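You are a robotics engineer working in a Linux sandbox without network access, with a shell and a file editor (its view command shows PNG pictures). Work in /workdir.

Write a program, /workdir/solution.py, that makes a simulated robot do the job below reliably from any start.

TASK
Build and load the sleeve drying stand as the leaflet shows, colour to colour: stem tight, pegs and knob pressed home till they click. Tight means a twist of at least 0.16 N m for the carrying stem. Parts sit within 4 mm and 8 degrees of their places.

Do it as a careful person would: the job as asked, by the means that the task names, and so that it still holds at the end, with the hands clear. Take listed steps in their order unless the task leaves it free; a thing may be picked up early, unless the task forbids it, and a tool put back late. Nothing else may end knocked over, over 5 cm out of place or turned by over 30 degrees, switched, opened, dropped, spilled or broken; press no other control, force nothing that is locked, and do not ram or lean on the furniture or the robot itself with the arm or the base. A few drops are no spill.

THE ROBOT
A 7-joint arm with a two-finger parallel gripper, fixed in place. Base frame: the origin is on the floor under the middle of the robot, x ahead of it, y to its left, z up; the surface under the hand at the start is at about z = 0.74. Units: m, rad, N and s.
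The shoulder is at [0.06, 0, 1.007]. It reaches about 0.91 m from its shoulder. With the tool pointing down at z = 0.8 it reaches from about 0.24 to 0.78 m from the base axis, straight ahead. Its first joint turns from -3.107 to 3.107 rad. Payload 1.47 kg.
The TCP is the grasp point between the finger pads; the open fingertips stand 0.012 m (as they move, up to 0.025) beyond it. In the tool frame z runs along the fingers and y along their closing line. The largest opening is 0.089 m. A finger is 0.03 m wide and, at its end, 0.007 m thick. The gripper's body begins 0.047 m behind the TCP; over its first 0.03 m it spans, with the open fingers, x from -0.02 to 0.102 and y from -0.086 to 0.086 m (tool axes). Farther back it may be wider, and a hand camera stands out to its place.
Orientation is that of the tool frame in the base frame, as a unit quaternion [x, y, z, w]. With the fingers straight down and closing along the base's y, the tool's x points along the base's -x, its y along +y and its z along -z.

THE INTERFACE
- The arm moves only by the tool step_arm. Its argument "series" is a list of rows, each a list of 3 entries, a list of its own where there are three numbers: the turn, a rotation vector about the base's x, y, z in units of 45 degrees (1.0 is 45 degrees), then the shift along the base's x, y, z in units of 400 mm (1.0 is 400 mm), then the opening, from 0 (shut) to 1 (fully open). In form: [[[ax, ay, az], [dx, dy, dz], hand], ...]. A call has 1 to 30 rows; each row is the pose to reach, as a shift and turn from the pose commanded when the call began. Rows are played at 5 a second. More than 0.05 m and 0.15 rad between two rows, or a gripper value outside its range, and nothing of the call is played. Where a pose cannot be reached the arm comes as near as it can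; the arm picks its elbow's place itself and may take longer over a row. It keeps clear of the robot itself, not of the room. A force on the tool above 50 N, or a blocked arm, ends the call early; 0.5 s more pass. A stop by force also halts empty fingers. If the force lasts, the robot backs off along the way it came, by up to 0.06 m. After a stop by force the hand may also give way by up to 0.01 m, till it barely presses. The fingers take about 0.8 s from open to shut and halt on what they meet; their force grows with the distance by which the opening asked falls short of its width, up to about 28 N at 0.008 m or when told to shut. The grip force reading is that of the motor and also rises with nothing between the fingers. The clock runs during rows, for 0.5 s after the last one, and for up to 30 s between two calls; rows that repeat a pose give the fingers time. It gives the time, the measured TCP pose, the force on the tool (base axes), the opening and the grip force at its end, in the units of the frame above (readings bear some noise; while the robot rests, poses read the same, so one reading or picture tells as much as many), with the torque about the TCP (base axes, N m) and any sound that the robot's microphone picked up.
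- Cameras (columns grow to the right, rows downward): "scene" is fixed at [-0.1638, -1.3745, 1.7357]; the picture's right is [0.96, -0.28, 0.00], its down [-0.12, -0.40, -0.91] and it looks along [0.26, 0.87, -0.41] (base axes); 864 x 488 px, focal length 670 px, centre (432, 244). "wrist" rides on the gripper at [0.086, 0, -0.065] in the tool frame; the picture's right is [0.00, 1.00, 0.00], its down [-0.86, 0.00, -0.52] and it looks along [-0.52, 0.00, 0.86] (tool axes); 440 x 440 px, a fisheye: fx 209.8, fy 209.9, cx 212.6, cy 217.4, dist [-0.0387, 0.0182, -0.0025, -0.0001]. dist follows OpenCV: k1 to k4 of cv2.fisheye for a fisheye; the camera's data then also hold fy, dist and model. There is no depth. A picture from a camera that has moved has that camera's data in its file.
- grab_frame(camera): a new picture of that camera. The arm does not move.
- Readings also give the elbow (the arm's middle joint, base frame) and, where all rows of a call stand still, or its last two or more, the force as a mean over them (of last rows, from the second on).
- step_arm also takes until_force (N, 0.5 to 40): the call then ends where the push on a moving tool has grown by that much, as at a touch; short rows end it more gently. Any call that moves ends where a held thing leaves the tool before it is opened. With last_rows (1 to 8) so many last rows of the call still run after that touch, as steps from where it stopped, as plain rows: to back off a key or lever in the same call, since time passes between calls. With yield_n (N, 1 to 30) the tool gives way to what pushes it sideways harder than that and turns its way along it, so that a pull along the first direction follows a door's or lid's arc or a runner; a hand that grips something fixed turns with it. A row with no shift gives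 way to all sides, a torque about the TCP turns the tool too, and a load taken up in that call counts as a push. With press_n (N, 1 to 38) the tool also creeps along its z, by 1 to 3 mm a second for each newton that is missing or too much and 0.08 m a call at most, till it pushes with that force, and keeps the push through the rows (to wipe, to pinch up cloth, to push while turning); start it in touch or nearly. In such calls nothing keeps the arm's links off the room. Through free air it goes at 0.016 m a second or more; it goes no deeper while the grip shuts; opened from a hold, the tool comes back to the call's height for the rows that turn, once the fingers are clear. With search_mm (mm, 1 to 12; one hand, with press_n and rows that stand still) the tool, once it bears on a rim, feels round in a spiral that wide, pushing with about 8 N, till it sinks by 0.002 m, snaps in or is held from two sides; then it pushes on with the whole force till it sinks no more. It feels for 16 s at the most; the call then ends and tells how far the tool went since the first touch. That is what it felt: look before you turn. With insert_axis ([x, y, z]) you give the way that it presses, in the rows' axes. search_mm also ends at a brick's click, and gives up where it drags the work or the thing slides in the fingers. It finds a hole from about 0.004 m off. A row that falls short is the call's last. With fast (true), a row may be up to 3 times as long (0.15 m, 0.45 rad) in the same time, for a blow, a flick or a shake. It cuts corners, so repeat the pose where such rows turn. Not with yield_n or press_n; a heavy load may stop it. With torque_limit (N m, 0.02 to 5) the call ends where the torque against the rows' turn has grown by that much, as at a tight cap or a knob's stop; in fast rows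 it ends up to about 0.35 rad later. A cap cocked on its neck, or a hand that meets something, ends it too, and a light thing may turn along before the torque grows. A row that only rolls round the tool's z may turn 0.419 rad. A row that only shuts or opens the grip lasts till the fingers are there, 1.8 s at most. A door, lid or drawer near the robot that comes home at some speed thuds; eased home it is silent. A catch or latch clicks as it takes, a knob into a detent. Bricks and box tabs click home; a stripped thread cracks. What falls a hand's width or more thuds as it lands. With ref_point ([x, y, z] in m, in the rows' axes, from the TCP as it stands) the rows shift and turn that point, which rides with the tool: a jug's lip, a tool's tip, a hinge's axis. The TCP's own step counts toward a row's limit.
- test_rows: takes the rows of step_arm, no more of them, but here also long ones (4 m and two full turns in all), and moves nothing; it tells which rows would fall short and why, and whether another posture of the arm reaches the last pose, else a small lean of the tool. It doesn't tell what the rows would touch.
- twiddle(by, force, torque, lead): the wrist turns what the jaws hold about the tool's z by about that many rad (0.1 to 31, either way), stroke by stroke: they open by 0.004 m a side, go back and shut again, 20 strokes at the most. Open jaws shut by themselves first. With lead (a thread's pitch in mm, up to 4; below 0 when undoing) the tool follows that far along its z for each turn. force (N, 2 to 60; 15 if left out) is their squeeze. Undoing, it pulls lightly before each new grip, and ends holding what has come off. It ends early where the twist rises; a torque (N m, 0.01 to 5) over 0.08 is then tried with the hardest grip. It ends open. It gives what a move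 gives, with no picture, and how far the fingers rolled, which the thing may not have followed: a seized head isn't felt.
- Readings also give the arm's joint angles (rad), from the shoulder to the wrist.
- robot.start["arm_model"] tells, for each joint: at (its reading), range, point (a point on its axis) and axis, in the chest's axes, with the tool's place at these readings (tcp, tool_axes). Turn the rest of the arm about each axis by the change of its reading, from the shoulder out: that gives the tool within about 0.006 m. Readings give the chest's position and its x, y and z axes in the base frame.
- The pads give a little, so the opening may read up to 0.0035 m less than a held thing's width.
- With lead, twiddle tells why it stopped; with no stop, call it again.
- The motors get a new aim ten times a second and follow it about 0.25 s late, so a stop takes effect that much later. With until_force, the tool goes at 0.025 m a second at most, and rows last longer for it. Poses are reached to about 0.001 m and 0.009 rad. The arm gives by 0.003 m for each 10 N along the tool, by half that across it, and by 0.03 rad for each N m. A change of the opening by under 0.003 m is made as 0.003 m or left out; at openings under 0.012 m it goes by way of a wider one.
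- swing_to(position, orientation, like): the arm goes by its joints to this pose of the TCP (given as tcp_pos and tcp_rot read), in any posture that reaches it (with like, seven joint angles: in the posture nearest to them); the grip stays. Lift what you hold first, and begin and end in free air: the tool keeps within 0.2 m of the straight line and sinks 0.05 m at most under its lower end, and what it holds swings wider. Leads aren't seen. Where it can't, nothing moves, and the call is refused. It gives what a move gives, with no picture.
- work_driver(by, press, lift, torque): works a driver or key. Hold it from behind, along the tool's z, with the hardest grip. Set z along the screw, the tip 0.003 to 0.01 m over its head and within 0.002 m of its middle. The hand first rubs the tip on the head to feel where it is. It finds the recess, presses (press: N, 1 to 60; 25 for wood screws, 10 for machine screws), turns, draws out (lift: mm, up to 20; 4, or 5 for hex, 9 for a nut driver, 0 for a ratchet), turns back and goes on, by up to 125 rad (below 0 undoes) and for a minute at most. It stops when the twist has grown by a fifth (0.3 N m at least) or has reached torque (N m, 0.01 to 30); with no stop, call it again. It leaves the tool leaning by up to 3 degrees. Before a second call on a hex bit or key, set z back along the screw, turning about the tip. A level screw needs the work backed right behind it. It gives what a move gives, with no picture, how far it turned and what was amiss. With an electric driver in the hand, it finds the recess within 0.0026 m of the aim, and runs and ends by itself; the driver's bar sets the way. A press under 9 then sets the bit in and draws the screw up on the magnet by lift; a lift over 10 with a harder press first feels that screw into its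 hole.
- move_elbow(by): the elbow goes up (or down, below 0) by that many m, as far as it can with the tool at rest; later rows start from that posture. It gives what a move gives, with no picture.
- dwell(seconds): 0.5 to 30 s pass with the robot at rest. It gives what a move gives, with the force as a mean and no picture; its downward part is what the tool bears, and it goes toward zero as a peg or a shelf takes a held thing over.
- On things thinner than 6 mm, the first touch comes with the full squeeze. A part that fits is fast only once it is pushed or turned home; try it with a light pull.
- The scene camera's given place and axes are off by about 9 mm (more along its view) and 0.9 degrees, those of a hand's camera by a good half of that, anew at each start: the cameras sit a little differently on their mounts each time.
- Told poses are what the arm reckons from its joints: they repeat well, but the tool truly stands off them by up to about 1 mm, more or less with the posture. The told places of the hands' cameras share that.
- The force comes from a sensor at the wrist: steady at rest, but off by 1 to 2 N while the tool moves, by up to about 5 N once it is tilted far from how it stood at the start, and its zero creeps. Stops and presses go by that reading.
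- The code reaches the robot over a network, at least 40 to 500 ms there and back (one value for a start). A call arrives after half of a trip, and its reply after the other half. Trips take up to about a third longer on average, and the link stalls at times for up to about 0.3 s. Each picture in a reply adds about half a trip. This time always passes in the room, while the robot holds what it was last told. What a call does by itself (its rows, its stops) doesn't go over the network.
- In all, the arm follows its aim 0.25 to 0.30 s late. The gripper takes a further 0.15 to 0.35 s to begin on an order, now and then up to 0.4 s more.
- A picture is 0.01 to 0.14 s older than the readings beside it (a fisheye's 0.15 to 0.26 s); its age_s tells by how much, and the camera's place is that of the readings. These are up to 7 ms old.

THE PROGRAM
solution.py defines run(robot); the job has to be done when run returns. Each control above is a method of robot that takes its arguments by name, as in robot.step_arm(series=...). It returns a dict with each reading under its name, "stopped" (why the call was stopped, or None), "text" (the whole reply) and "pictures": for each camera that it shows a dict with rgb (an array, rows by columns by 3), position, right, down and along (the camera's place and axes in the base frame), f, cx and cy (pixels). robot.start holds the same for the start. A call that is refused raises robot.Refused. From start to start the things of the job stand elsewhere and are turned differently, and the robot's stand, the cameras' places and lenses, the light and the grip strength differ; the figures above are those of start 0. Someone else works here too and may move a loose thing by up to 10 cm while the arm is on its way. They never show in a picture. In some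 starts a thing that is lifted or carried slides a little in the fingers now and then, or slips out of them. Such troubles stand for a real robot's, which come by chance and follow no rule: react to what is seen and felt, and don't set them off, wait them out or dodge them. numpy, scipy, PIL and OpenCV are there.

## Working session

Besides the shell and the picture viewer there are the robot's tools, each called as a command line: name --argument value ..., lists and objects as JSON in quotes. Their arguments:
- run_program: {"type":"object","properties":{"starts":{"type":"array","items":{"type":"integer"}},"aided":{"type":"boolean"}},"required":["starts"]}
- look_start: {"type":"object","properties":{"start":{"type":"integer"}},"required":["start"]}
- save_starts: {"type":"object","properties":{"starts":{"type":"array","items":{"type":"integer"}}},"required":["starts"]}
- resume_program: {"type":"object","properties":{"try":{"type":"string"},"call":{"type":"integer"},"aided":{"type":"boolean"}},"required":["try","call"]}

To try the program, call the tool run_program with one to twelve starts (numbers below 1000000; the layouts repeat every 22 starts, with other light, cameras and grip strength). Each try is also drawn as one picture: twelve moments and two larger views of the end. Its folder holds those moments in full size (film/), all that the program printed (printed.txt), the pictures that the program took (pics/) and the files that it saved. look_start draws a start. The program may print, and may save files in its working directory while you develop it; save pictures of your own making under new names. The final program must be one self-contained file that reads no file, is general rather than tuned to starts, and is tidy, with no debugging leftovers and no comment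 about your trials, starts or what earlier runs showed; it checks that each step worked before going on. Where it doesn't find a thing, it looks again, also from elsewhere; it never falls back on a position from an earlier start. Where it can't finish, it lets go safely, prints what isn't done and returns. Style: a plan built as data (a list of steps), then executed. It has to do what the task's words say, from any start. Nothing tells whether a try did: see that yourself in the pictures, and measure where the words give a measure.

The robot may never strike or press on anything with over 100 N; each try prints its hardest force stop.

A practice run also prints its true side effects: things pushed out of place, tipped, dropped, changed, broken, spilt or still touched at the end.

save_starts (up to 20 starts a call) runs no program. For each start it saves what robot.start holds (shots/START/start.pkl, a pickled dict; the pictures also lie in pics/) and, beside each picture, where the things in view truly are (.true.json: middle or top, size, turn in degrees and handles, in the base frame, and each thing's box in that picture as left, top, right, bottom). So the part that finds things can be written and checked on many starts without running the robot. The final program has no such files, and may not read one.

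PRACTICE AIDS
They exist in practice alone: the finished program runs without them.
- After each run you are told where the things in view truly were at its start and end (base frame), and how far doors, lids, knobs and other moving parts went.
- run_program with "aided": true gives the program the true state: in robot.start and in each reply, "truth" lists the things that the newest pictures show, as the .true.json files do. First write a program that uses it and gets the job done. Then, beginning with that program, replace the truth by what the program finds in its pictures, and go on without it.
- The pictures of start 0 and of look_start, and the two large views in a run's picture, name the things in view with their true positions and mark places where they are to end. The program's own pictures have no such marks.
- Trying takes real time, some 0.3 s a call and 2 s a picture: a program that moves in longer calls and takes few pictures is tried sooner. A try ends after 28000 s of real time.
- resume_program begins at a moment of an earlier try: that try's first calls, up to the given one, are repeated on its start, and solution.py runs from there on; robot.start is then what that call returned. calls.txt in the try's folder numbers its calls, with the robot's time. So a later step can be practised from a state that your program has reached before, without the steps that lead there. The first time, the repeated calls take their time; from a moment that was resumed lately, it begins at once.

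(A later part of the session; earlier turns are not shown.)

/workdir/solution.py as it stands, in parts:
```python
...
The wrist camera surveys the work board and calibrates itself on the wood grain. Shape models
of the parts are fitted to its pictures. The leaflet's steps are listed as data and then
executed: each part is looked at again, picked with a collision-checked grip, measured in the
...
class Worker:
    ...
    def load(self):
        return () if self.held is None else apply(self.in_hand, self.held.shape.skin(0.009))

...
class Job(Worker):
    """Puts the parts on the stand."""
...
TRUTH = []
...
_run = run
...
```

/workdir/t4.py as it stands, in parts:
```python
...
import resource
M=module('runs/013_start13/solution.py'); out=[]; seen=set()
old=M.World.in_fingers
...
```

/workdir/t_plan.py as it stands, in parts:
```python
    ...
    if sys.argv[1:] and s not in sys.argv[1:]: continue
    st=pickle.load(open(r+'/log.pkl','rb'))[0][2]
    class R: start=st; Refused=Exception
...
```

```bash
cd /workdir; for s in 13 16 19; do echo == $s; cut -c1-220 runs/017_start$s/notes.txt; done
```

```text
== 13
  39 bench [499.5, 69.8, 749.6] []
  39 grip plate cost 0.4 margin 0.006 leans 0.44 0.0
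  45 pick plate sure 0.74 [0.41, 0.01, 0.39]
  48   held 27.4 [-0.45, 0.28, 0.74] [-0.2, -0.2, 1.2]
  53   slid [1.1, 0.1, -0.8] [-0.02, 0.35, 0.27] T[0, -1, -2] t0
  53   foot 0.60 90 [-0.0, 1.0, 0.0]
  59   put plate h 0.6 depth 32 gap 0 [0.55, -0.08] T[0, -1, -1] t0
  64   seated? plate sure 0.68 [-0.1, 0.3, 1.1] [-0.26, -0.06, -0.05] T[-1, 0, -2] t0
  64 done plate 109.4
  64 grip stem cost 0.0 margin 0.006 leans 0.0 0.0
  70 pick stem sure 0.54 [-0.42, -0.67, 0.04]
  73   held 25.8 [0.26, 0.68, 0.14] [-0.1, -0.3, 0.1]
  78   slid [-0.78, 0.67, -0.0] [-0.17, -0.14, 0.0] T[1, 1, 1] t0
  78   foot 0.50 142 [0.52, 0.31, 0.0]
  85   put stem h 5.3 depth 7 gap 0 [0.4, -1.5] T[0, 1, 0] t1
Traceback (most recent call last):
  File "solution.py", line 1882, in run
    try: _run(Spy())
         ~~~~^^^^^^^
  File "solution.py", line 1816, in run
    left = job.execute(PLAN)
  File "solution.py", line 1792, in execute
    left = [step for step in left if not self.perform(step)]
                                         ~~~~~~~~~~~~^^^^^^
  File "solution.py", line 1780, in perform
    self.attempt(step)
    ~~~~~~~~~~~~^^^^^^
  File "solution.py", line 1763, in attempt
    self.put_on(step)
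    ~~~~~~~~~~~^^^^^^
  File "solution.py", line 1646, in put_on
    for width in [2] * inside or [search, 2] * (search > 0 and not rim_turns):
                 ~~~~^~~~~~~~
TypeError: can't multiply sequence by non-int of type 'numpy.bool'
cpu 22 s, 361 MB
== 16
  39 bench [449.9, 220.7, 749.6] []
  39 grip plate cost 0.4 margin 0.006 leans 0.16 0.0
  45 pick plate sure 0.80 [0.4, 0.1, 0.28]
  48   held 26.8 [-0.5, -0.32, 0.46] [0.4, 0.4, 1.6]
  53   slid [0.36, 0.44, -0.13] [0.02, 0.1, -0.01] T[0, 0, -1] t0
  53   foot 0.60 84 [0.14, -0.45, 0.0]
  62   put plate h 0.8 depth 32 gap 0 [-0.03, 0.93] T[0, -1, -1] t0
  67   seated? plate sure 0.79 [-0.1, 0.7, 1.2] [0.12, 0.25, 0.31] T[0, -1, -2] t0
  67 done plate 119.8
  67 grip stem cost 0.0 margin 0.006 leans 0.0 0.0
  73 pick stem sure 0.87 [0.3, -0.15, 0.03]
  78   held 25.9 [0.31, -0.34, -0.35] [-0.1, -0.3, -0.1]
  83   slid [-0.16, 0.48, -0.0] [-0.05, 0.0, 0.0] T[-1, 0, 0] t0
  83   foot 0.65 145 [0.27, -0.41, 0.0]
  90   put stem h -0.3 depth 7 gap 0 [0.15, 0.02] T[0, 0, 0] t0
  91   twiddle 12.008 [450.3, 219.6, 890.8] None
  92   twiddle 24.016 [449.6, 219.7, 888.1] None
  93   twiddle 24.714 [449.9, 219.9, 888.0] the twist at the wrist rose to the torque asked for
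  98   seated? stem sure 0.88 [-0.32, -1.01, 0.22] [-0.04, 0.23, -0.0] T[0, 0, -1] t0
  98 done stem 272.1
  98 grip knob cost 0.1 margin 0.006 leans 0.0 0.0
 105 pick knob sure 0.66 [0.58, -0.2, 0.02]
 108   held 35.3 [-0.21, -0.5, 0.01] [0.0, 0.1, -0.1]
 112   slid [-0.48, 0.42, -0.0] [0.09, 0.07, 0.0] T[0, 1, 0] t0
 112   foot 0.65 185 [-0.45, -0.47, 0.0]
 112   post 0.70 98 [0.77, -0.46, -0.0]
 117   put knob h 7.3 depth 9 gap 0 [0.11, -0.17] T[1, 0, -1] t0
Traceback (most recent call last):
  File "solution.py", line 1882, in run
    try: _run(Spy())
         ~~~~^^^^^^^
  File "solution.py", line 1816, in run
    left = job.execute(PLAN)
  File "solution.py", line 1792, in execute
    left = [step for step in left if not self.perform(step)]
                                         ~~~~~~~~~~~~^^^^^^
  File "solution.py", line 1780, in perform
    self.attempt(step)
    ~~~~~~~~~~~~^^^^^^
  File "solution.py", line 1763, in attempt
    self.put_on(step)
    ~~~~~~~~~~~^^^^^^
  File "solution.py", line 1646, in put_on
    for width in [2] * inside or [search, 2] * (search > 0 and not rim_turns):
                 ~~~~^~~~~~~~
TypeError: can't multiply sequence by non-int of type 'numpy.bool'
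cpu 24 s, 366 MB
== 19
  39 bench [550.4, 219.8, 749.4] []
  39 grip plate cost 3.3 margin 0.006 leans 30.0 30.0
  45 pick plate sure 0.81 [-0.08, -0.16, 0.13]
  48   held 26.9 [0.01, -0.35, -0.02] [0.3, -0.3, -0.3]
  53   slid [0.24, 0.5, -0.12] [-0.06, -0.2, -0.16] T[0, 0, -1] t0
  53   foot 0.71 25 [0.81, 0.0, 0.0]
  58   put plate h 31.7 depth 32 gap 0 [-0.08, -0.3] T[0, 0, -1] t0
Traceback (most recent call last):
  File "solution.py", line 1882, in run
    try: _run(Spy())
         ~~~~^^^^^^^
  File "solution.py", line 1816, in run
    left = job.execute(PLAN)
  File "solution.py", line 1792, in execute
    left = [step for step in left if not self.perform(step)]
                                         ~~~~~~~~~~~~^^^^^^
  File "solution.py", line 1780, in perform
    self.attempt(step)
    ~~~~~~~~~~~~^^^^^^
  File "solution.py", line 1763, in attempt
    self.put_on(step)
    ~~~~~~~~~~~^^^^^^
  File "solution.py", line 1646, in put_on
    for width in [2] * inside or [search, 2] * (search > 0 and not rim_turns):
                 ~~~~^~~~~~~~
TypeError: can't multiply sequence by non-int of type 'numpy.bool'
cpu 21 s, 310 MB
```

```bash
cd /workdir; cut -c1-200 runs/017_start8/notes.txt
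```

```text
  39 bench [549.9, 119.5, 749.5] []
  39 grip plate cost 0.4 margin 0.006 leans 0.29 0.0
  45 pick plate sure 0.77 [0.34, 0.33, 0.33]
  48   held 28.1 [-0.13, -0.29, 0.38] [-1.2, -0.5, 5.7]
  53   slid [0.28, 0.6, -0.29] [-0.15, -0.11, 0.0] T[0, 0, -2] t0
  53   foot 0.62 57 [0.3, 1.1, 0.0]
  62   put plate h 0.6 depth 32 gap 0 [0.45, 0.08] T[-1, -1, -1] t0
  67   seated? plate sure 0.68 [-0.0, 0.5, 1.5] [-1.1, -1.1, -0.4] T[1, 0, -2] t0
  67 done plate 107.7
  67 grip stem cost 0.0 margin 0.006 leans 0.0 0.0
  73 pick stem sure 0.88 [0.4, -0.43, 0.0]
  76   held 26.0 [-0.17, 0.3, 0.38] [0.3, 0.2, 0.1]
  81   slid [0.5, 1.1, -0.0] [-0.45, 0.16, -0.0] T[0, 1, 1] t1
  81   foot 0.70 146 [-0.09, -0.16, 0.0]
  90   put stem h -0.7 depth 7 gap 0 [0.57, -0.04] T[0, 1, 0] t0
  91   twiddle 12.008 [550.0, 119.4, 891.4] None
  92   twiddle 24.016 [550.0, 119.3, 890.3] None
  93   twiddle 24.714 [550.3, 119.3, 890.5] the twist at the wrist rose to the torque asked for
  98   seated? stem sure 0.77 [-0.5, 0.08, 0.19] [0.31, 0.59, -0.0] T[0, 1, -1] t0
  98 done stem 250.9
  98 grip knob cost 0.1 margin 0.006 leans 0.0 0.0
 104 pick knob sure 0.67 [-0.09, -0.8, -0.01]
 107   held 35.5 [0.1, -0.34, -0.12] [0.4, 0.3, 0.4]
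 111   slid [-0.24, 0.54, -0.0] [-0.09, -0.16, 0.0] T[0, 0, -1] t1
 111   foot 0.70 161 [-0.25, 0.44, 0.0]
 111   post 0.75 100 [-0.05, -0.93, -0.0]
 115   put knob h 0.2 depth 9 gap 0 [0.32, 0.19] T[0, 1, 0] t0
 116   push 26 True [-0.8, 0.2, -1.4]
 121   seated? knob sure 0.70 [-0.3, -1.1, 0.1] [-1.0, -0.4, 0.0] T[0, 1, 0] t0
 121 done knob 283.9
 121 grip peg cost 0.1 margin 0.006 leans 0.0 0.0
 126 pick peg sure 0.95 [-0.26, -0.61, -0.01]
 129   held 12.1 [-0.19, 0.68, 0.23] [0.1, 0.0, 2.7]
 134   slid [-1.1, -0.0, 0.0] [0.22, -0.32, -0.0] T[0, 0, 1] t0
 134   foot 0.63 131 [-0.38, -0.58, 0.0]
 134   hole [0.62, 0.33, 0.0] -0.53
 143   put peg h -1.1 depth 17 gap 0 [0.67, 0.88] T[0, 0, 1] t0
 144   push 26 True [-0.7, -0.4, -1.3]
 149   seated? peg sure 0.91 [-0.2, -1.1, -0.8] [0.03, -0.0, 0.0] T[0, 2, 1] t0
 149 done peg at the yellow mark 324.4
 149 grip peg cost 0.0 margin 0.006 leans 0.0 0.0
 154 pick peg sure 0.95 [-0.11, -1.0, -0.02]
 157   held 11.6 [0.6, 0.54, -0.44] [0.2, 0.5, 0.2]
 162   slid [-1.3, 0.1, 0.0] [0.17, -0.31, -0.0] T[0, 0, 1] t0
 162   foot 0.68 142 [-0.22, 0.38, 0.0]
 162   hole [-0.78, 0.23, 0.0] -0.97
 169   put peg h -1.1 depth 17 gap 0 [-0.64, 0.4] T[0, 0, 1] t0
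 170   push 26 True [0.0, 0.0, -1.5]
 175   seated? peg sure 0.97 [-0.33, -0.88, -0.55] [-0.08, -0.11, 0.0] T[1, 1, 1] t0
 175 done peg at the green mark 362.8
 175 grip peg cost 0.1 margin 0.006 leans 0.0 0.0
 182 pick peg sure 0.98 [0.04, -0.73, -0.02]
 185   held 11.6 [-0.06, 0.12, -0.36] [0.1, 0.2, 0.3]
 190   slid [-1.0, 0.2, -0.0] [0.18, -0.43, 0.0] T[1, 0, 0] t0
 190   foot 0.68 134 [-0.27, -0.58, 0.0]
 190   hole [0.99, 0.97, 0.0] -0.48
 200   put peg h 10.5 depth 17 gap 0 [0.68, 0.11] T[1, 0, 1] t0
 201   search 2 h -0.9 [0.65, 0.29] stopped in row 5: it sank and bears again, or is held from t
 202   push 26 True [-0.7, 0.7, -1.6]
 207   seated? peg sure 0.97 [-0.04, -0.97, -0.74] [0.02, -0.2, 0.0] T[0, 2, 1] t0
 207 done peg at the pink mark 408.6
 207 grip peg cost 0.0 margin 0.006 leans 0.0 0.0
 212 pick peg sure 0.97 [0.08, -0.7, -0.01]
 216   held 12.1 [-0.47, 0.06, -0.4] [0.2, 0.5, 0.4]
 221   slid [-1.4, 0.0, -0.0] [0.13, -0.43, 0.0] T[0, 0, 0] t0
 221   foot 0.69 138 [-0.18, 0.49, 0.0]
 221   hole [0.61, -0.69, 0.0] -0.2
 226   put peg h 10.5 depth 17 gap 0 [1.0, -0.2] T[0, 0, 0] t0
 227   search 2 h -0.7 [0.4, -1.1] stopped in row 5: it sank and bears again, or is held from t
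 228   push 26 True [-0.6, 0.8, -1.5]
 233   seated? peg sure 0.98 [-0.62, -0.54, -0.44] [0.05, 0.01, 0.0] T[1, 1, 0] t0
 233 done peg at the blue mark 449.6
 233 grip yellow collar cost 5.9 margin 0.006 leans 0.0 0.0
 239 pick yellow collar sure 0.86 [-0.32, -0.49, -0.04]
 242   held 38.1 [-0.22, 0.68, -0.19] [0.3, 0.5, 0.5]
 247   slid [0.07, 0.7, 0.0] [-0.02, -0.18, 0.0] T[1, 1, 0] t0
 247   foot 0.65 128 [-0.23, -0.5, 0.0]
 247   post 0.83 44 [0.0, -0.53, -0.0]
 253   put collar h 50.0 depth 96 gap 50 [-0.15, 0.67] T[0, 1, 0] t0
 258   seated? yellow collar sure 0.93 [-0.31, -0.28, -0.11] [0.3, -0.48, 0.0] T[0, 1, 0] t0
 258 done collar at the yellow mark 486.7
 270 search green collar sure 0.90 [366.2, 524.6, 751.7] [-0.0, 0.37, 0.93] T[0, 0, 0] t23
 270 grip green collar cost 2.2 margin 0.006 leans 15.6 15.0
 276 pick green collar sure 0.86 [-0.2, -0.49, -0.04]
 281   held 38.1 [-0.14, -0.43, 0.66] [-0.4, 0.7, 0.1]
 286   slid [-0.9, 0.4, -1.1] [0.0, 1.3, 0.0] T[0, 1, -1] t2
 286   foot 0.70 181 [-0.65, 0.56, 0.0]
 286   post 0.90 58 [0.7, -2.1, -0.0]
 292   put collar h 39.6 depth 96 gap 40 [-0.49, 0.73] T[1, 0, -1] t1
 297   seated? green collar sure 0.92 [0.18, -0.25, -0.39] [0.47, 0.7, 0.0] T[0, 1, 0] t0
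 297 done collar at the green mark 545.6
 297 grip pink collar cost 2.1 margin 0.006 leans 15.0 15.0
 304 pick pink collar sure 0.94 [-0.66, 0.13, -0.09]
 308   held 38.1 [-0.68, 0.18, 0.34] [0.0, -0.2, 3.2]
 312   slid [-0.24, 0.04, -0.0] [0.11, -0.0, -0.0] T[0, 0, 0] t0
 312   foot 0.75 179 [0.45, -0.46, 0.0]
 312   post 0.82 58 [-1.6, 1.8, -0.0]
 321   put collar h 39.7 depth 96 gap 40 [0.6, -0.56] T[0, 0, 0] t0
 326   seated? pink collar sure 0.83 [-0.42, 0.93, -0.62] [0.0, -0.01, 0.0] T[-1, 0, 1] t0
 326 done collar at the pink mark 588.4
 326 grip blue collar cost 3.0 margin 0.006 leans 0.0 0.0
 333 pick blue collar sure 0.83 [-0.19, 0.42, -0.05]
 336   held 37.6 [-0.21, 0.83, 0.02] [0.2, 0.7, 0.6]
 341   slid [-0.29, 0.3, -0.0] [0.04, -0.04, -0.0] T[0, 0, 0] t0
 341   foot 0.68 129 [-0.09, 0.6, 0.0]
 341   post 0.85 44 [0.44, 0.55, -0.0]
 344   put collar h 49.9 depth 96 gap 50 [-0.16, -0.06] T[0, -1, 0] t0
 349   seated? blue collar sure 0.80 [0.49, 0.92, -0.43] [-0.29, 0.43, 0.0] T[0, 0, 0] t0
 349 done collar at the blue mark 622.6
 349 grip yellow sleeve cost 0.1 margin 0.006 leans 0.0 0.0
 355 pick yellow sleeve sure 0.83 [0.53, -0.22, -0.1]
 358   held 38.1 [0.25, 0.27, 0.23] [0.3, 0.9, 0.5]
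 363   slid [-0.14, 0.32, 0.0] [-0.03, 0.15, 0.0] T[-1, 0, 0] t0
 363   foot 0.57 148 [-1.6, 0.2, 0.0]
 363   post 0.85 24 [1.0, -1.5, -0.0]
 369   put sleeve h -0.1 depth 86 gap 0 [0.66, 0.05] T[0, 1, 0] t0
 374   seated? yellow sleeve sure 0.89 [1.8, -0.0, 0.0] [0.68, -0.64, 0.0] T[-1, 0, 0] t0
 374 done sleeve at the yellow mark 660.0
 374 grip green sleeve cost 0.1 margin 0.006 leans 0.0 0.0
 380 pick green sleeve sure 0.84 [0.48, -0.35, -0.0]
 383   held 38.1 [-0.11, -0.43, 0.22] [0.4, 0.2, 0.3]
 387   slid [-0.85, -0.22, -0.0] [0.32, -0.05, -0.0] T[0, 0, 1] t0
 387   foot 0.72 156 [-1.4, 0.3, 0.0]
 387   post 0.88 22 [0.55, 0.58, -0.0]
 394   put sleeve h -0.1 depth 86 gap 0 [0.17, 0.3] T[0, 0, 0] t0
 399   seated? green sleeve sure 0.84 [1.1, -0.4, 0.1] [-0.3, -0.69, -0.0] T[-1, 2, 0] t0
 399 done sleeve at the green mark 697.2
 399 grip pink sleeve cost 0.0 margin 0.006 leans 0.0 0.0
 405 pick pink sleeve sure 0.90 [-0.45, 0.25, -0.05]
 408   held 39.6 [0.4, -0.56, -0.44] [0.3, 0.7, 0.4]
 413   slid [-0.49, 0.22, 0.0] [0.02, 0.03, -0.0] T[1, 1, 1] t1
 413   foot 0.64 110 [0.43, -0.41, 0.0]
 413   post 0.63 24 [0.25, 0.27, -0.0]
 417   put sleeve h -0.6 depth 86 gap 0 [0.4, 0.26] T[1, 1, 1] t0
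 422   seated? pink sleeve sure 0.88 [1.4, -0.4, -1.1] [0.15, 0.08, 0.0] T[1, 1, 1] t0
 422 done sleeve at the pink mark 734.9
 422 grip blue sleeve cost 0.1 margin 0.006 leans 0.0 0.0
 429 pick blue sleeve sure 0.80 [-0.04, -0.42, -0.05]
 432   held 39.9 [0.07, 0.41, 0.3] [0.1, 0.9, 0.4]
 436   slid [-1.1, 0.5, -0.0] [-0.05, -0.45, -0.0] T[0, 0, 0] t0
 436   foot 0.61 96 [0.33, -0.02, 0.0]
 436   post 0.60 22 [-0.39, 0.81, -0.0]
 443   put sleeve h 0.1 depth 86 gap 0 [1.2, 0.3] T[0, 0, 0] t1
 448   seated? blue sleeve sure 0.80 [1.6, 1.7, -1.1] [0.4, -0.19, 0.0] T[0, 0, 1] t0
 448 done sleeve at the blue mark 775.7
 462   seated? knob sure 0.70 [-0.21, 0.29, -0.7] [0.46, 0.4, -0.01] T[0, 0, 1] t0
 462   seated? yellow sleeve sure 0.77 [0.3, -0.6, -1.2] [0.2, -0.05, 0.0] T[0, 0, 1] t0
 462   seated? green sleeve sure 0.87 [-0.1, 0.2, -1.4] [-0.2, -0.16, 0.0] T[-1, 1, 1] t0
 462   seated? pink sleeve sure 0.88 [1.7, 0.2, -1.2] [0.17, 0.23, 0.0] T[0, 1, 1] t0
 462   seated? blue sleeve sure 0.86 [1.2, 1.3, -1.1] [-0.04, -0.13, 0.0] T[0, 0, 1] t0
The stand is built and loaded.
cpu 47 s, 437 MB
```

```bash
cd /workdir; cat > replay.py <<'E'
import pickle,importlib.util,sys,os,cv2
class Stop(BaseException): pass
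def module(path):
    spec=importlib.util.spec_from_file_location('M',path); M=importlib.util.module_from_spec(spec); sys.modules['M']=M; spec.loader.exec_module(M); return M
def rows(run):
    L=[]; f=open(run+'/log.pkl','rb')
    while True:
        try: L.append(pickle.load(f))
        except EOFError: return L
def full(o):
    return o if isinstance(o,str) else dict(o,pictures={k:dict(v,rgb=cv2.imdecode(v['rgb'],1)) for k,v in o['pictures'].items()})
def replay(run,upto,M=None,quiet=True):
    """returns module, job (state just before call upto+1), log"""
    L=rows(run); M=M or module(run+'/solution.py'); jobs=[]
    class R:
        start=full(L[0][2]); n=0
        class Refused(Exception): pass
        def __getattr__(s,name):
            def f(**kw):
                if s.n>=min(upto,len(L)-1): raise Stop
                s.n+=1; assert L[s.n][0]==name,(s.n,name,L[s.n][0])
                if isinstance(L[s.n][2],str): raise s.Refused(L[s.n][2])
                if L[s.n][2].get('truth'): M.TRUTH[:]=L[s.n][2]['truth']
                return full(L[s.n][2])
            return f
    init=M.Job.__init__
    def spy(s,r): init(s,r); jobs.append(s)
    M.Job.__init__=spy
    if quiet: M.note=lambda *a:None
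    try: M._run(R())
    except Stop: pass
    M.Job.__init__=init
    return M,jobs[0],L
E
cat > t_mem.py <<'E'
import tracemalloc,sys,resource,time
from replay import *
run=sys.argv[1]; M=module(sys.argv[2] if sys.argv[2:] else run+'/solution.py')
print('base',resource.getrusage(0).ru_maxrss/1e3)
tracemalloc.start(); peaks={}
def wrap(o,n):
    f=getattr(o,n)
    def g(*a,**k):
        tracemalloc.reset_peak(); b=tracemalloc.get_traced_memory()[0]; t=time.time(); r=f(*a,**k); p=tracemalloc.get_traced_memory()[1]
        q=peaks.get(n,(0,0,0)); peaks[n]=(max(q[0],round(p/1e6)),max(q[1],round((p-b)/1e6)),round(q[2]+time.time()-t,1)); return r
    setattr(o,n,g)
for n in 'find_board calibrate find_leaflet in_fingers'.split(): wrap(M,n)
for n in 'find_foot search notice_changes plate_in_view'.split(): wrap(M.World,n)
for n in 'picking route viewpoint from_above'.split(): wrap(M.Planner,n)
replay(run,9999,M); print(peaks,resource.getrusage(0).ru_maxrss/1e3)
E
python3 t_mem.py runs/017_start8; python3 - <<'E'
from replay import *
for run,a,b in (('runs/017_start13',78,86),('runs/017_start16',112,118),('runs/017_start19',53,59),('runs/017_start8',190,203)):
    L=rows(run); print(run)
    for n in range(a,min(b,len(L))):
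        name,kw,o=L[n]
        if name!='grab_frame': print(n,name,len(kw.get('series',[])),{k:v for k,v in kw.items() if k!='series'},o['time'],o['tcp_pos'],o['contact_force'],o['ft_torque'],str(o['stopped'])[:150])
E
```

```text
base 93.788
The stand is built and loaded.
{'find_board': (87, 9, 0.3), 'viewpoint': (83, 12, 1.1), 'route': (80, 7, 2.0), 'calibrate': (139, 60, 2.3), 'find_leaflet': (236, 157, 0.8), 'find_foot': (101, 23, 0.3), 'search': (166, 77, 22.5), 'picking': (274, 242, 26.6), 'notice_changes': (51, 15, 0.6), 'in_fingers': (58, 23, 1.0), 'plate_in_view': (49, 14, 0.0)} 482.48
runs/017_start13
79 step_arm 2 {} 131.2 [0.5008, 0.0711, 0.9275] [-0.3, 0.4, -1.1] [-0.05, -0.04, 0.0] None
80 step_arm 2 {} 132.3 [0.4999, 0.0714, 0.9262] [0.0, 0.3, -1.0] [-0.04, 0.01, -0.01] None
81 step_arm 5 {'until_force': 3.5} 134.1 [0.5001, 0.0711, 0.9079] [0.0, 0.1, -1.0] [-0.02, 0.0, 0.0] None
82 step_arm 2 {} 135.2 [0.5011, 0.071, 0.9079] [-0.1, 0.1, -1.2] [-0.01, -0.01, 0.0] None
83 step_arm 2 {} 136.3 [0.5004, 0.0724, 0.909] [0.2, 0.1, -0.9] [-0.01, 0.04, 0.01] None
84 step_arm 2 {} 137.5 [0.5011, 0.0709, 0.9085] [0.0, 0.0, -0.7] [0.0, 0.01, 0.01] None
85 step_arm 9 {'until_force': 3.5} 139.9 [0.5013, 0.0698, 0.8999] [-0.5, -0.1, -1.2] [0.03, -0.05, -0.01] stopped in row 9: the force on the tool changed by as much as was asked; the commanded pose now lies on the row's line, as far along as the tool got
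runs/017_start16
113 step_arm 5 {'until_force': 3.5} 295.2 [0.4492, 0.2205, 0.9394] [0.2, 0.2, -0.1] [-0.01, 0.03, 0.01] None
114 step_arm 2 {} 296.4 [0.4508, 0.2202, 0.9396] [0.2, 0.1, -0.2] [-0.01, 0.04, 0.0] None
115 step_arm 2 {} 297.6 [0.4493, 0.2204, 0.9396] [0.3, 0.1, -0.1] [0.0, 0.05, 0.0] None
116 step_arm 2 {} 298.7 [0.4507, 0.2199, 0.9393] [0.4, 0.1, -0.2] [0.0, 0.06, 0.0] None
117 step_arm 9 {'until_force': 3.5} 301.3 [0.4501, 0.2201, 0.9309] [0.2, -0.1, -0.1] [0.02, 0.03, 0.0] stopped in row 9: the force on the tool changed by as much as was asked; the commanded pose now lies on the row's line, as far along as the tool got
runs/017_start19
54 step_arm 5 {'until_force': 3.5} 110.1 [0.5388, 0.2231, 0.8439] [0.1, -0.3, -1.5] [0.03, -0.03, 0.03] None
55 step_arm 2 {} 111.3 [0.5378, 0.2247, 0.8438] [-0.3, -0.5, -1.3] [0.06, -0.06, 0.04] None
56 step_arm 2 {} 112.6 [0.539, 0.223, 0.8435] [0.1, -0.9, -1.4] [0.11, -0.01, 0.06] None
57 step_arm 2 {} 113.8 [0.539, 0.2229, 0.8443] [0.0, -0.8, -1.4] [0.09, -0.04, 0.06] None
58 step_arm 10 {'until_force': 3.5} 116.2 [0.5388, 0.2233, 0.8363] [-0.9, -0.4, -1.1] [0.05, 0.03, 0.02] stopped in row 8: the force on the tool changed by as much as was asked; the commanded pose now lies on the row's line, as far along as the tool got
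runs/017_start8
191 step_arm 2 {} 386.0 [0.5157, 0.1774, 0.9119] [0.1, 0.4, 0.1] [-0.06, 0.02, 0.0] None
192 step_arm 2 {} 387.0 [0.5146, 0.1782, 0.9121] [0.1, 0.4, 0.0] [-0.06, 0.03, 0.0] None
193 step_arm 2 {} 388.0 [0.5153, 0.1766, 0.9122] [0.1, 0.4, -0.1] [-0.06, 0.03, 0.0] None
194 step_arm 5 {'until_force': 3.5} 389.6 [0.5147, 0.1766, 0.8941] [0.2, 0.4, -0.1] [-0.06, 0.04, 0.0] None
195 step_arm 2 {} 390.7 [0.5149, 0.1779, 0.894] [0.4, 0.3, -0.1] [-0.05, 0.07, 0.0] None
196 step_arm 2 {} 391.7 [0.5146, 0.1768, 0.8939] [0.2, 0.4, 0.1] [-0.06, 0.04, 0.0] None
197 step_arm 2 {} 392.7 [0.5151, 0.1778, 0.8937] [0.3, 0.5, 0.2] [-0.08, 0.06, 0.01] None
198 step_arm 7 {'until_force': 3.5} 394.7 [0.5149, 0.1774, 0.8844] [0.3, 0.4, 0.1] [-0.05, 0.05, 0.0] None
199 step_arm 2 {} 395.7 [0.5143, 0.1766, 0.8844] [0.4, 0.8, 0.0] [-0.03, 0.07, 0.0] None
200 step_arm 5 {'until_force': 3.5} 396.9 [0.5149, 0.1769, 0.8806] [0.5, 0.3, 0.3] [-0.03, 0.07, 0.0] stopped in row 3: the force on the tool changed by as much as was asked; the commanded pose now lies on the row's line, as far along as the tool got
201 step_arm 5 {'press_n': 8, 'search_mm': 2, 'insert_axis': [0, 0, -1]} 401.1 [0.5147, 0.1763, 0.8692] [0.4, 0.3, 0.6] [-0.02, 0.05, 0.01] stopped in row 5: it sank and bears again, or is held from two sides; the commanded pose is now the measured one
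202 step_arm 15 {'until_force': 26} 404.0 [0.514, 0.177, 0.8676] [0.0, 2.8, 0.3] [0.1, 0.01, -0.01] stopped in row 12: the force on the tool changed by as much as was asked; the commanded pose now lies on the row's line, as far along as the tool got
```

```bash
cd /workdir; python3 - <<'E'
from replay import *
import numpy as np
from scipy.spatial.transform import Rotation as R
np.set_printoptions(suppress=True,precision=2,linewidth=200)
L=rows('runs/017_start8'); cmd=None; rot=None
for n,(name,kw,o) in enumerate(L):
    if name in('grab_frame','start'): continue
    sh=np.zeros(3)
    if name=='swing_to': cmd=np.array(kw['position']); rot=R.from_quat(kw['orientation'])
    elif name=='step_arm' and cmd is not None:
        sh=np.array(kw['series'][-1][1])*0.4; cmd=cmd+sh; rot=R.from_rotvec(np.array(kw['series'][-1][0])*np.pi/4)*rot
    if o['stopped'] or name=='twiddle': cmd=None
    if cmd is not None and 100<n<260: print(n,name[:5],len(kw.get('series',[])),sh*1000,'err',(np.array(o['tcp_pos'])-cmd)*1000,np.degrees((R.from_quat(o['tcp_rot'])*rot.inv()).as_rotvec()))
print(L[82][2]['text'])
E
```

```text
101 swing 0 [0. 0. 0.] err [-0.11 -0.26  0.17] [ 0.04  0.11 -0.03]
102 step_ 4 [  0.11   0.26 -70.17] err [-0.12 -0.02  0.44] [ 0.09  0.21 -0.06]
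103 dwell 0 [0. 0. 0.] err [ 0.18 -0.02  0.64] [ 0.15  0.06 -0.06]
105 step_ 14 [ -0.4   -1.06 -55.48] err [ 0.18 -0.36  0.32] [ 0.09  0.21 -0.06]
106 step_ 1 [0. 0. 0.] err [ 0.28 -0.36  0.52] [ 0.15  0.06 -0.06]
107 step_ 2 [0. 0. 0.] err [ 0.28 -0.36  0.52] [ 0.15  0.06 -0.06]
108 step_ 6 [  0.   0. 130.] err [ 0.38 -0.36  0.12] [ 0.09  0.21 -0.06]
109 swing 0 [0. 0. 0.] err [ 0.19  0.15 -0.34] [-0.04  0.16  0.05]
110 dwell 0 [0. 0. 0.] err [ 0.19  0.15 -0.44] [-0.04  0.16  0.13]
112 step_ 2 [ 0.   -0.81  0.44] err [-0.41  0.16 -0.88] [-0.08 -0.07  0.29]
113 step_ 5 [ -0.    -0.   -17.56] err [ 0.09  0.06 -0.43] [-0.08  0.09  0.29]
114 step_ 9 [ -0.    -0.   -13.46] err [ 0.09  0.16 -0.47] [-0.08 -0.07  0.29]
124 swing 0 [0. 0. 0.] err [ 0.76 -0.95  0.72] [-0.   -0.32  0.16]
125 dwell 0 [0. 0. 0.] err [ 0.66 -0.95  0.52] [-0.   -0.16  0.16]
127 step_ 14 [ -1.01   0.32 -55.53] err [ 0.37 -0.37  0.75] [-0.   -0.16  0.16]
128 step_ 1 [0. 0. 0.] err [ 0.47 -0.27  0.75] [-0.   -0.16  0.16]
129 step_ 2 [0. 0. 0.] err [ 0.47 -0.27  0.75] [-0.   -0.16  0.16]
130 step_ 6 [  0.   0. 130.] err [-0.33 -0.07  0.35] [-0.   -0.16  0.16]
131 swing 0 [0. 0. 0.] err [-0.23  1.17 -0.35] [ 0.01 -0.16  0.02]
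132 step_ 4 [  0.23  -1.17 -79.65] err [0.53 0.15 0.2 ] [-0.13 -0.16  0.05]
133 dwell 0 [0. 0. 0.] err [0.53 0.15 0.3 ] [-0.13 -0.16  0.05]
135 step_ 2 [-0.58  0.02 -0.65] err [0.01 0.53 0.94] [ 0.04 -0.38  0.14]
136 step_ 2 [ 0.52 -0.38 -0.65] err [0.5  0.   0.29] [-0.03  0.13  0.23]
137 step_ 2 [-0.48  0.52  0.65] err [-0.02 -0.02  0.84] [-0.19  0.08 -0.32]
138 step_ 5 [ -0.    -0.   -18.55] err [ 0.28 -0.02  1.19] [-0.19  0.08 -0.32]
139 step_ 2 [0.11 0.32 0.  ] err [ 0.18 -0.34  1.09] [-0.19  0.08 -0.32]
140 step_ 2 [0.11 0.32 0.  ] err [ 0.07 -0.66  1.19] [-0.19  0.08 -0.32]
141 step_ 2 [0.11 0.32 0.  ] err [0.26 0.12 0.99] [-0.19  0.08 -0.32]
142 step_ 9 [ -0.    -0.   -13.15] err [ 0.26  0.02 -0.07] [-0.19  0.08 -0.32]
152 swing 0 [0. 0. 0.] err [-0.46  0.96  0.64] [-0.12 -0.34 -0.21]
153 dwell 0 [0. 0. 0.] err [-0.06 -0.54  0.54] [ 0.07  0.09 -0.05]
155 step_ 14 [ -0.2   -0.44 -55.56] err [ 0.54 -0.    0.2 ] [ 0.07  0.09 -0.05]
156 step_ 1 [0. 0. 0.] err [ 0.54 -0.    0.1 ] [ 0.07  0.09 -0.05]
157 step_ 2 [0. 0. 0.] err [ 0.54 -0.    0.1 ] [ 0.07  0.09 -0.05]
158 step_ 8 [  0.   0. 180.] err [-0.06 -0.1   0.5 ] [ 0.05  0.25 -0.05]
159 swing 0 [0. 0. 0.] err [0.01 1.69 0.32] [ 0.04 -0.    0.23]
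160 step_ 6 [  -0.01   -1.69 -130.32] err [0.22 0.09 0.13] [-0.    0.08 -0.02]
161 dwell 0 [0. 0. 0.] err [0.22 0.19 0.03] [-0.    0.08 -0.02]
163 step_ 2 [-0.29  1.32  0.29] err [0.11 0.37 0.65] [ 0.27 -0.   -0.26]
164 step_ 5 [ -0.    -0.   -18.62] err [0.11 0.37 0.16] [ 0.27 -0.   -0.26]
165 step_ 2 [-0.06 -0.71  0.  ] err [-0.43 -0.12  0.46] [ 0.27 -0.   -0.26]
166 step_ 2 [0.54 0.49 0.  ] err [0.42 0.09 0.06] [ 0.27 -0.   -0.26]
167 step_ 2 [-0.86 -0.21  0.  ] err [-0.02 -0.1   0.56] [ 0.27 -0.   -0.26]
168 step_ 9 [ -0.    -0.   -12.92] err [-0.02 -0.    0.08] [ 0.27 -0.   -0.26]
179 swing 0 [0. 0. 0.] err [-0.41  1.24  0.12] [-0.07 -0.09  0.27]
180 step_ 3 [  0.41  -1.24 -50.12] err [ 0.47 -0.43  0.64] [-0.07 -0.09 -0.18]
181 dwell 0 [0. 0. 0.] err [ 0.37 -0.13  0.74] [-0.07 -0.09 -0.02]
183 step_ 14 [ -0.94   0.58 -55.64] err [ 0.31 -0.    0.58] [-0.    0.   -0.02]
184 step_ 1 [0. 0. 0.] err [ 0.31 -0.    0.38] [-0.    0.   -0.02]
185 step_ 2 [0. 0. 0.] err [ 0.31 -0.    0.38] [-0.    0.   -0.02]
186 step_ 6 [  0.   0. 130.] err [0.01 0.1  0.78] [-0.    0.   -0.02]
187 swing 0 [0. 0. 0.] err [ 0.26  1.5  -0.06] [-0.01  0.08  0.16]
188 step_ 4 [ -0.26  -1.5  -79.94] err [ 0.03 -0.01  0.78] [0.06 0.08 0.16]
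189 dwell 0 [0. 0. 0.] err [-0.07  0.09  0.48] [-0.02  0.16  0.16]
191 step_ 2 [ 1.28  1.24 -0.54] err [0.74 0.05 0.31] [-0.    0.15  0.14]
192 step_ 2 [-0.82  0.04  0.16] err [0.46 0.81 0.35] [0.01 0.13 0.28]
193 step_ 2 [ 0.28 -0.76 -0.04] err [ 0.88 -0.03  0.49] [ 0.02  0.12 -0.23]
194 step_ 5 [ -0.    -0.   -18.14] err [ 0.28 -0.03  0.53] [ 0.02  0.12 -0.07]
195 step_ 2 [0.15 0.81 0.  ] err [0.33 0.45 0.43] [ 0.02  0.12 -0.07]
196 step_ 2 [-0.05 -0.49  0.  ] err [ 0.08 -0.16  0.33] [ 0.02  0.12 -0.23]
197 step_ 2 [0.25 0.61 0.  ] err [0.33 0.23 0.13] [ 0.02  0.12 -0.07]
198 step_ 7 [-0.   -0.   -9.64] err [ 0.13 -0.17  0.47] [ 0.02  0.28 -0.07]
199 step_ 2 [-0.37 -0.61  0.  ] err [-0.1  -0.37  0.47] [ 0.02  0.12 -0.07]
210 swing 0 [0. 0. 0.] err [ 0.95 -0.98  0.09] [ 0.06  0.22 -0.13]
211 dwell 0 [0. 0. 0.] err [ 0.85 -0.98 -0.01] [ 0.06  0.22 -0.13]
213 step_ 14 [ -0.93   0.14 -55.  ] err [ 0.18 -0.02  0.09] [ 0.06  0.22 -0.13]
214 step_ 2 [ 0.67 -0.96 -0.1 ] err [-0.29 -0.07 -0.31] [-0.1  -0.02 -0.26]
215 step_ 1 [0. 0. 0.] err [-0.19  0.03 -0.31] [-0.1  -0.02 -0.04]
216 step_ 2 [0. 0. 0.] err [-0.29  0.03 -0.31] [-0.1  -0.02 -0.04]
217 step_ 8 [  0.   0. 180.] err [-0.09 -0.17  0.99] [-0.1  -0.02 -0.04]
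218 swing 0 [0. 0. 0.] err [ 0.   -0.29  0.08] [ 0.12 -0.05 -0.02]
219 step_ 6 [  -0.      0.29 -130.08] err [ 0.1  -0.19  0.06] [ 0.18 -0.02  0.21]
220 dwell 0 [0. 0. 0.] err [ 0.   -0.29 -0.14] [0.11 0.07 0.21]
222 step_ 5 [ -0.    -0.   -17.77] err [0.1  0.01 0.03] [0.11 0.07 0.21]
223 step_ 2 [-0.07 -1.41  0.  ] err [-0.53  0.23  0.23] [ 0.18 -0.02  0.21]
224 step_ 2 [ 0.45 -0.35  0.  ] err [-0.08  0.27 -0.07] [0.11 0.07 0.21]
225 step_ 9 [ -0.    -0.   -13.07] err [0.22 0.27 0.3 ] [0.11 0.07 0.21]
236 swing 0 [0. 0. 0.] err [-0.44 -0.33  0.17] [-0.04  0.16  0.1 ]
237 step_ 4 [  0.44   0.33 -70.17] err [-0.18 -0.46  0.43] [0.16 0.04 0.1 ]
238 dwell 0 [0. 0. 0.] err [-0.08 -0.26  0.43] [ 0.26 -0.02  0.1 ]
240 step_ 14 [ -0.68  -0.58 -55.31] err [-0.3   0.42 -0.06] [0.16 0.04 0.1 ]
241 step_ 1 [0. 0. 0.] err [-0.3   0.42  0.24] [ 0.26 -0.02  0.1 ]
242 step_ 2 [0. 0. 0.] err [-0.3   0.42  0.24] [ 0.26 -0.02  0.1 ]
243 step_ 8 [  0.   0. 180.] err [-0.8  -0.18  0.14] [ 0.26 -0.02  0.1 ]
244 swing 0 [0. 0. 0.] err [-0.34 -0.23  0.11] [ 0.02 -0.    0.19]
245 step_ 3 [  0.34   0.23 -50.11] err [-0.37 -1.17 -0.39] [ 0.03 -0.    0.05]
246 dwell 0 [0. 0. 0.] err [-0.37 -1.27  0.11] [ 0.03  0.   -0.19]
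248 step_ 5 [ -0.  -0. -18.] err [ 0.03  0.23 -0.08] [ 0.03  0.   -0.19]
249 step_ 2 [ 0.11 -1.43  0.  ] err [-0.39  0.07 -0.08] [ 0.03  0.   -0.19]
250 step_ 2 [0.41 0.17 0.  ] err [-0.1  -0.4  -0.28] [ 0.03  0.   -0.19]
251 step_ 2 [-0.29  0.47  0.  ] err [-0.22  0.73 -0.28] [ 0.03  0.   -0.19]
252 step_ 9 [ -0.   -0.  -12.6] err [-0.22  0.33 -0.18] [ 0.03  0.   -0.19]
253 step_ 11 [ -0.   -0.  -40.6] err [-0.22  0.23 -0.18] [ 0.12  0.08 -0.19]
254 step_ 1 [0. 0. 0.] err [-0.22  0.23 -0.18] [ 0.12  0.08 -0.19]
255 step_ 2 [0. 0. 0.] err [-0.22  0.23 -0.08] [ 0.12  0.08 -0.19]
256 step_ 3 [ 0.  0. 55.] err [-0.12 -0.17  0.02] [ 0.03  0.   -0.19]
257 dwell 0 [0. 0. 0.] err [-0.02  0.03  0.02] [ 0.12  0.08 -0.19]
259 swing 0 [0. 0. 0.] err [ 0.2  -0.15  0.46] [0.05 0.02 0.23]
time: 128.1
tcp_pos: [0.5493, 0.1201, 0.9271]
tcp_rot: [0.612, 0.791, -0.003, -0.002]
contact_force: [0.3, 0.3, -0.6]
ft_torque: [-0.04, 0.04, -0.01]
grip_width: 0.026
grasp_force: 27.6
joint angles: [0.215, 0.155, 0.028, 1.967, -0.007, 1.026, -1.58]
elbow: [0.1549, 0.0221, 1.288]
joints allow a turn about the tool's z of: [4.712, -1.396]
chest position: [0.0001, 0.0, 1.007]
chest axes: [[1.0, 0.0, 0.0], [0.0, 1.0, 0.0], [0.0, 0.0, 1.0]]
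```

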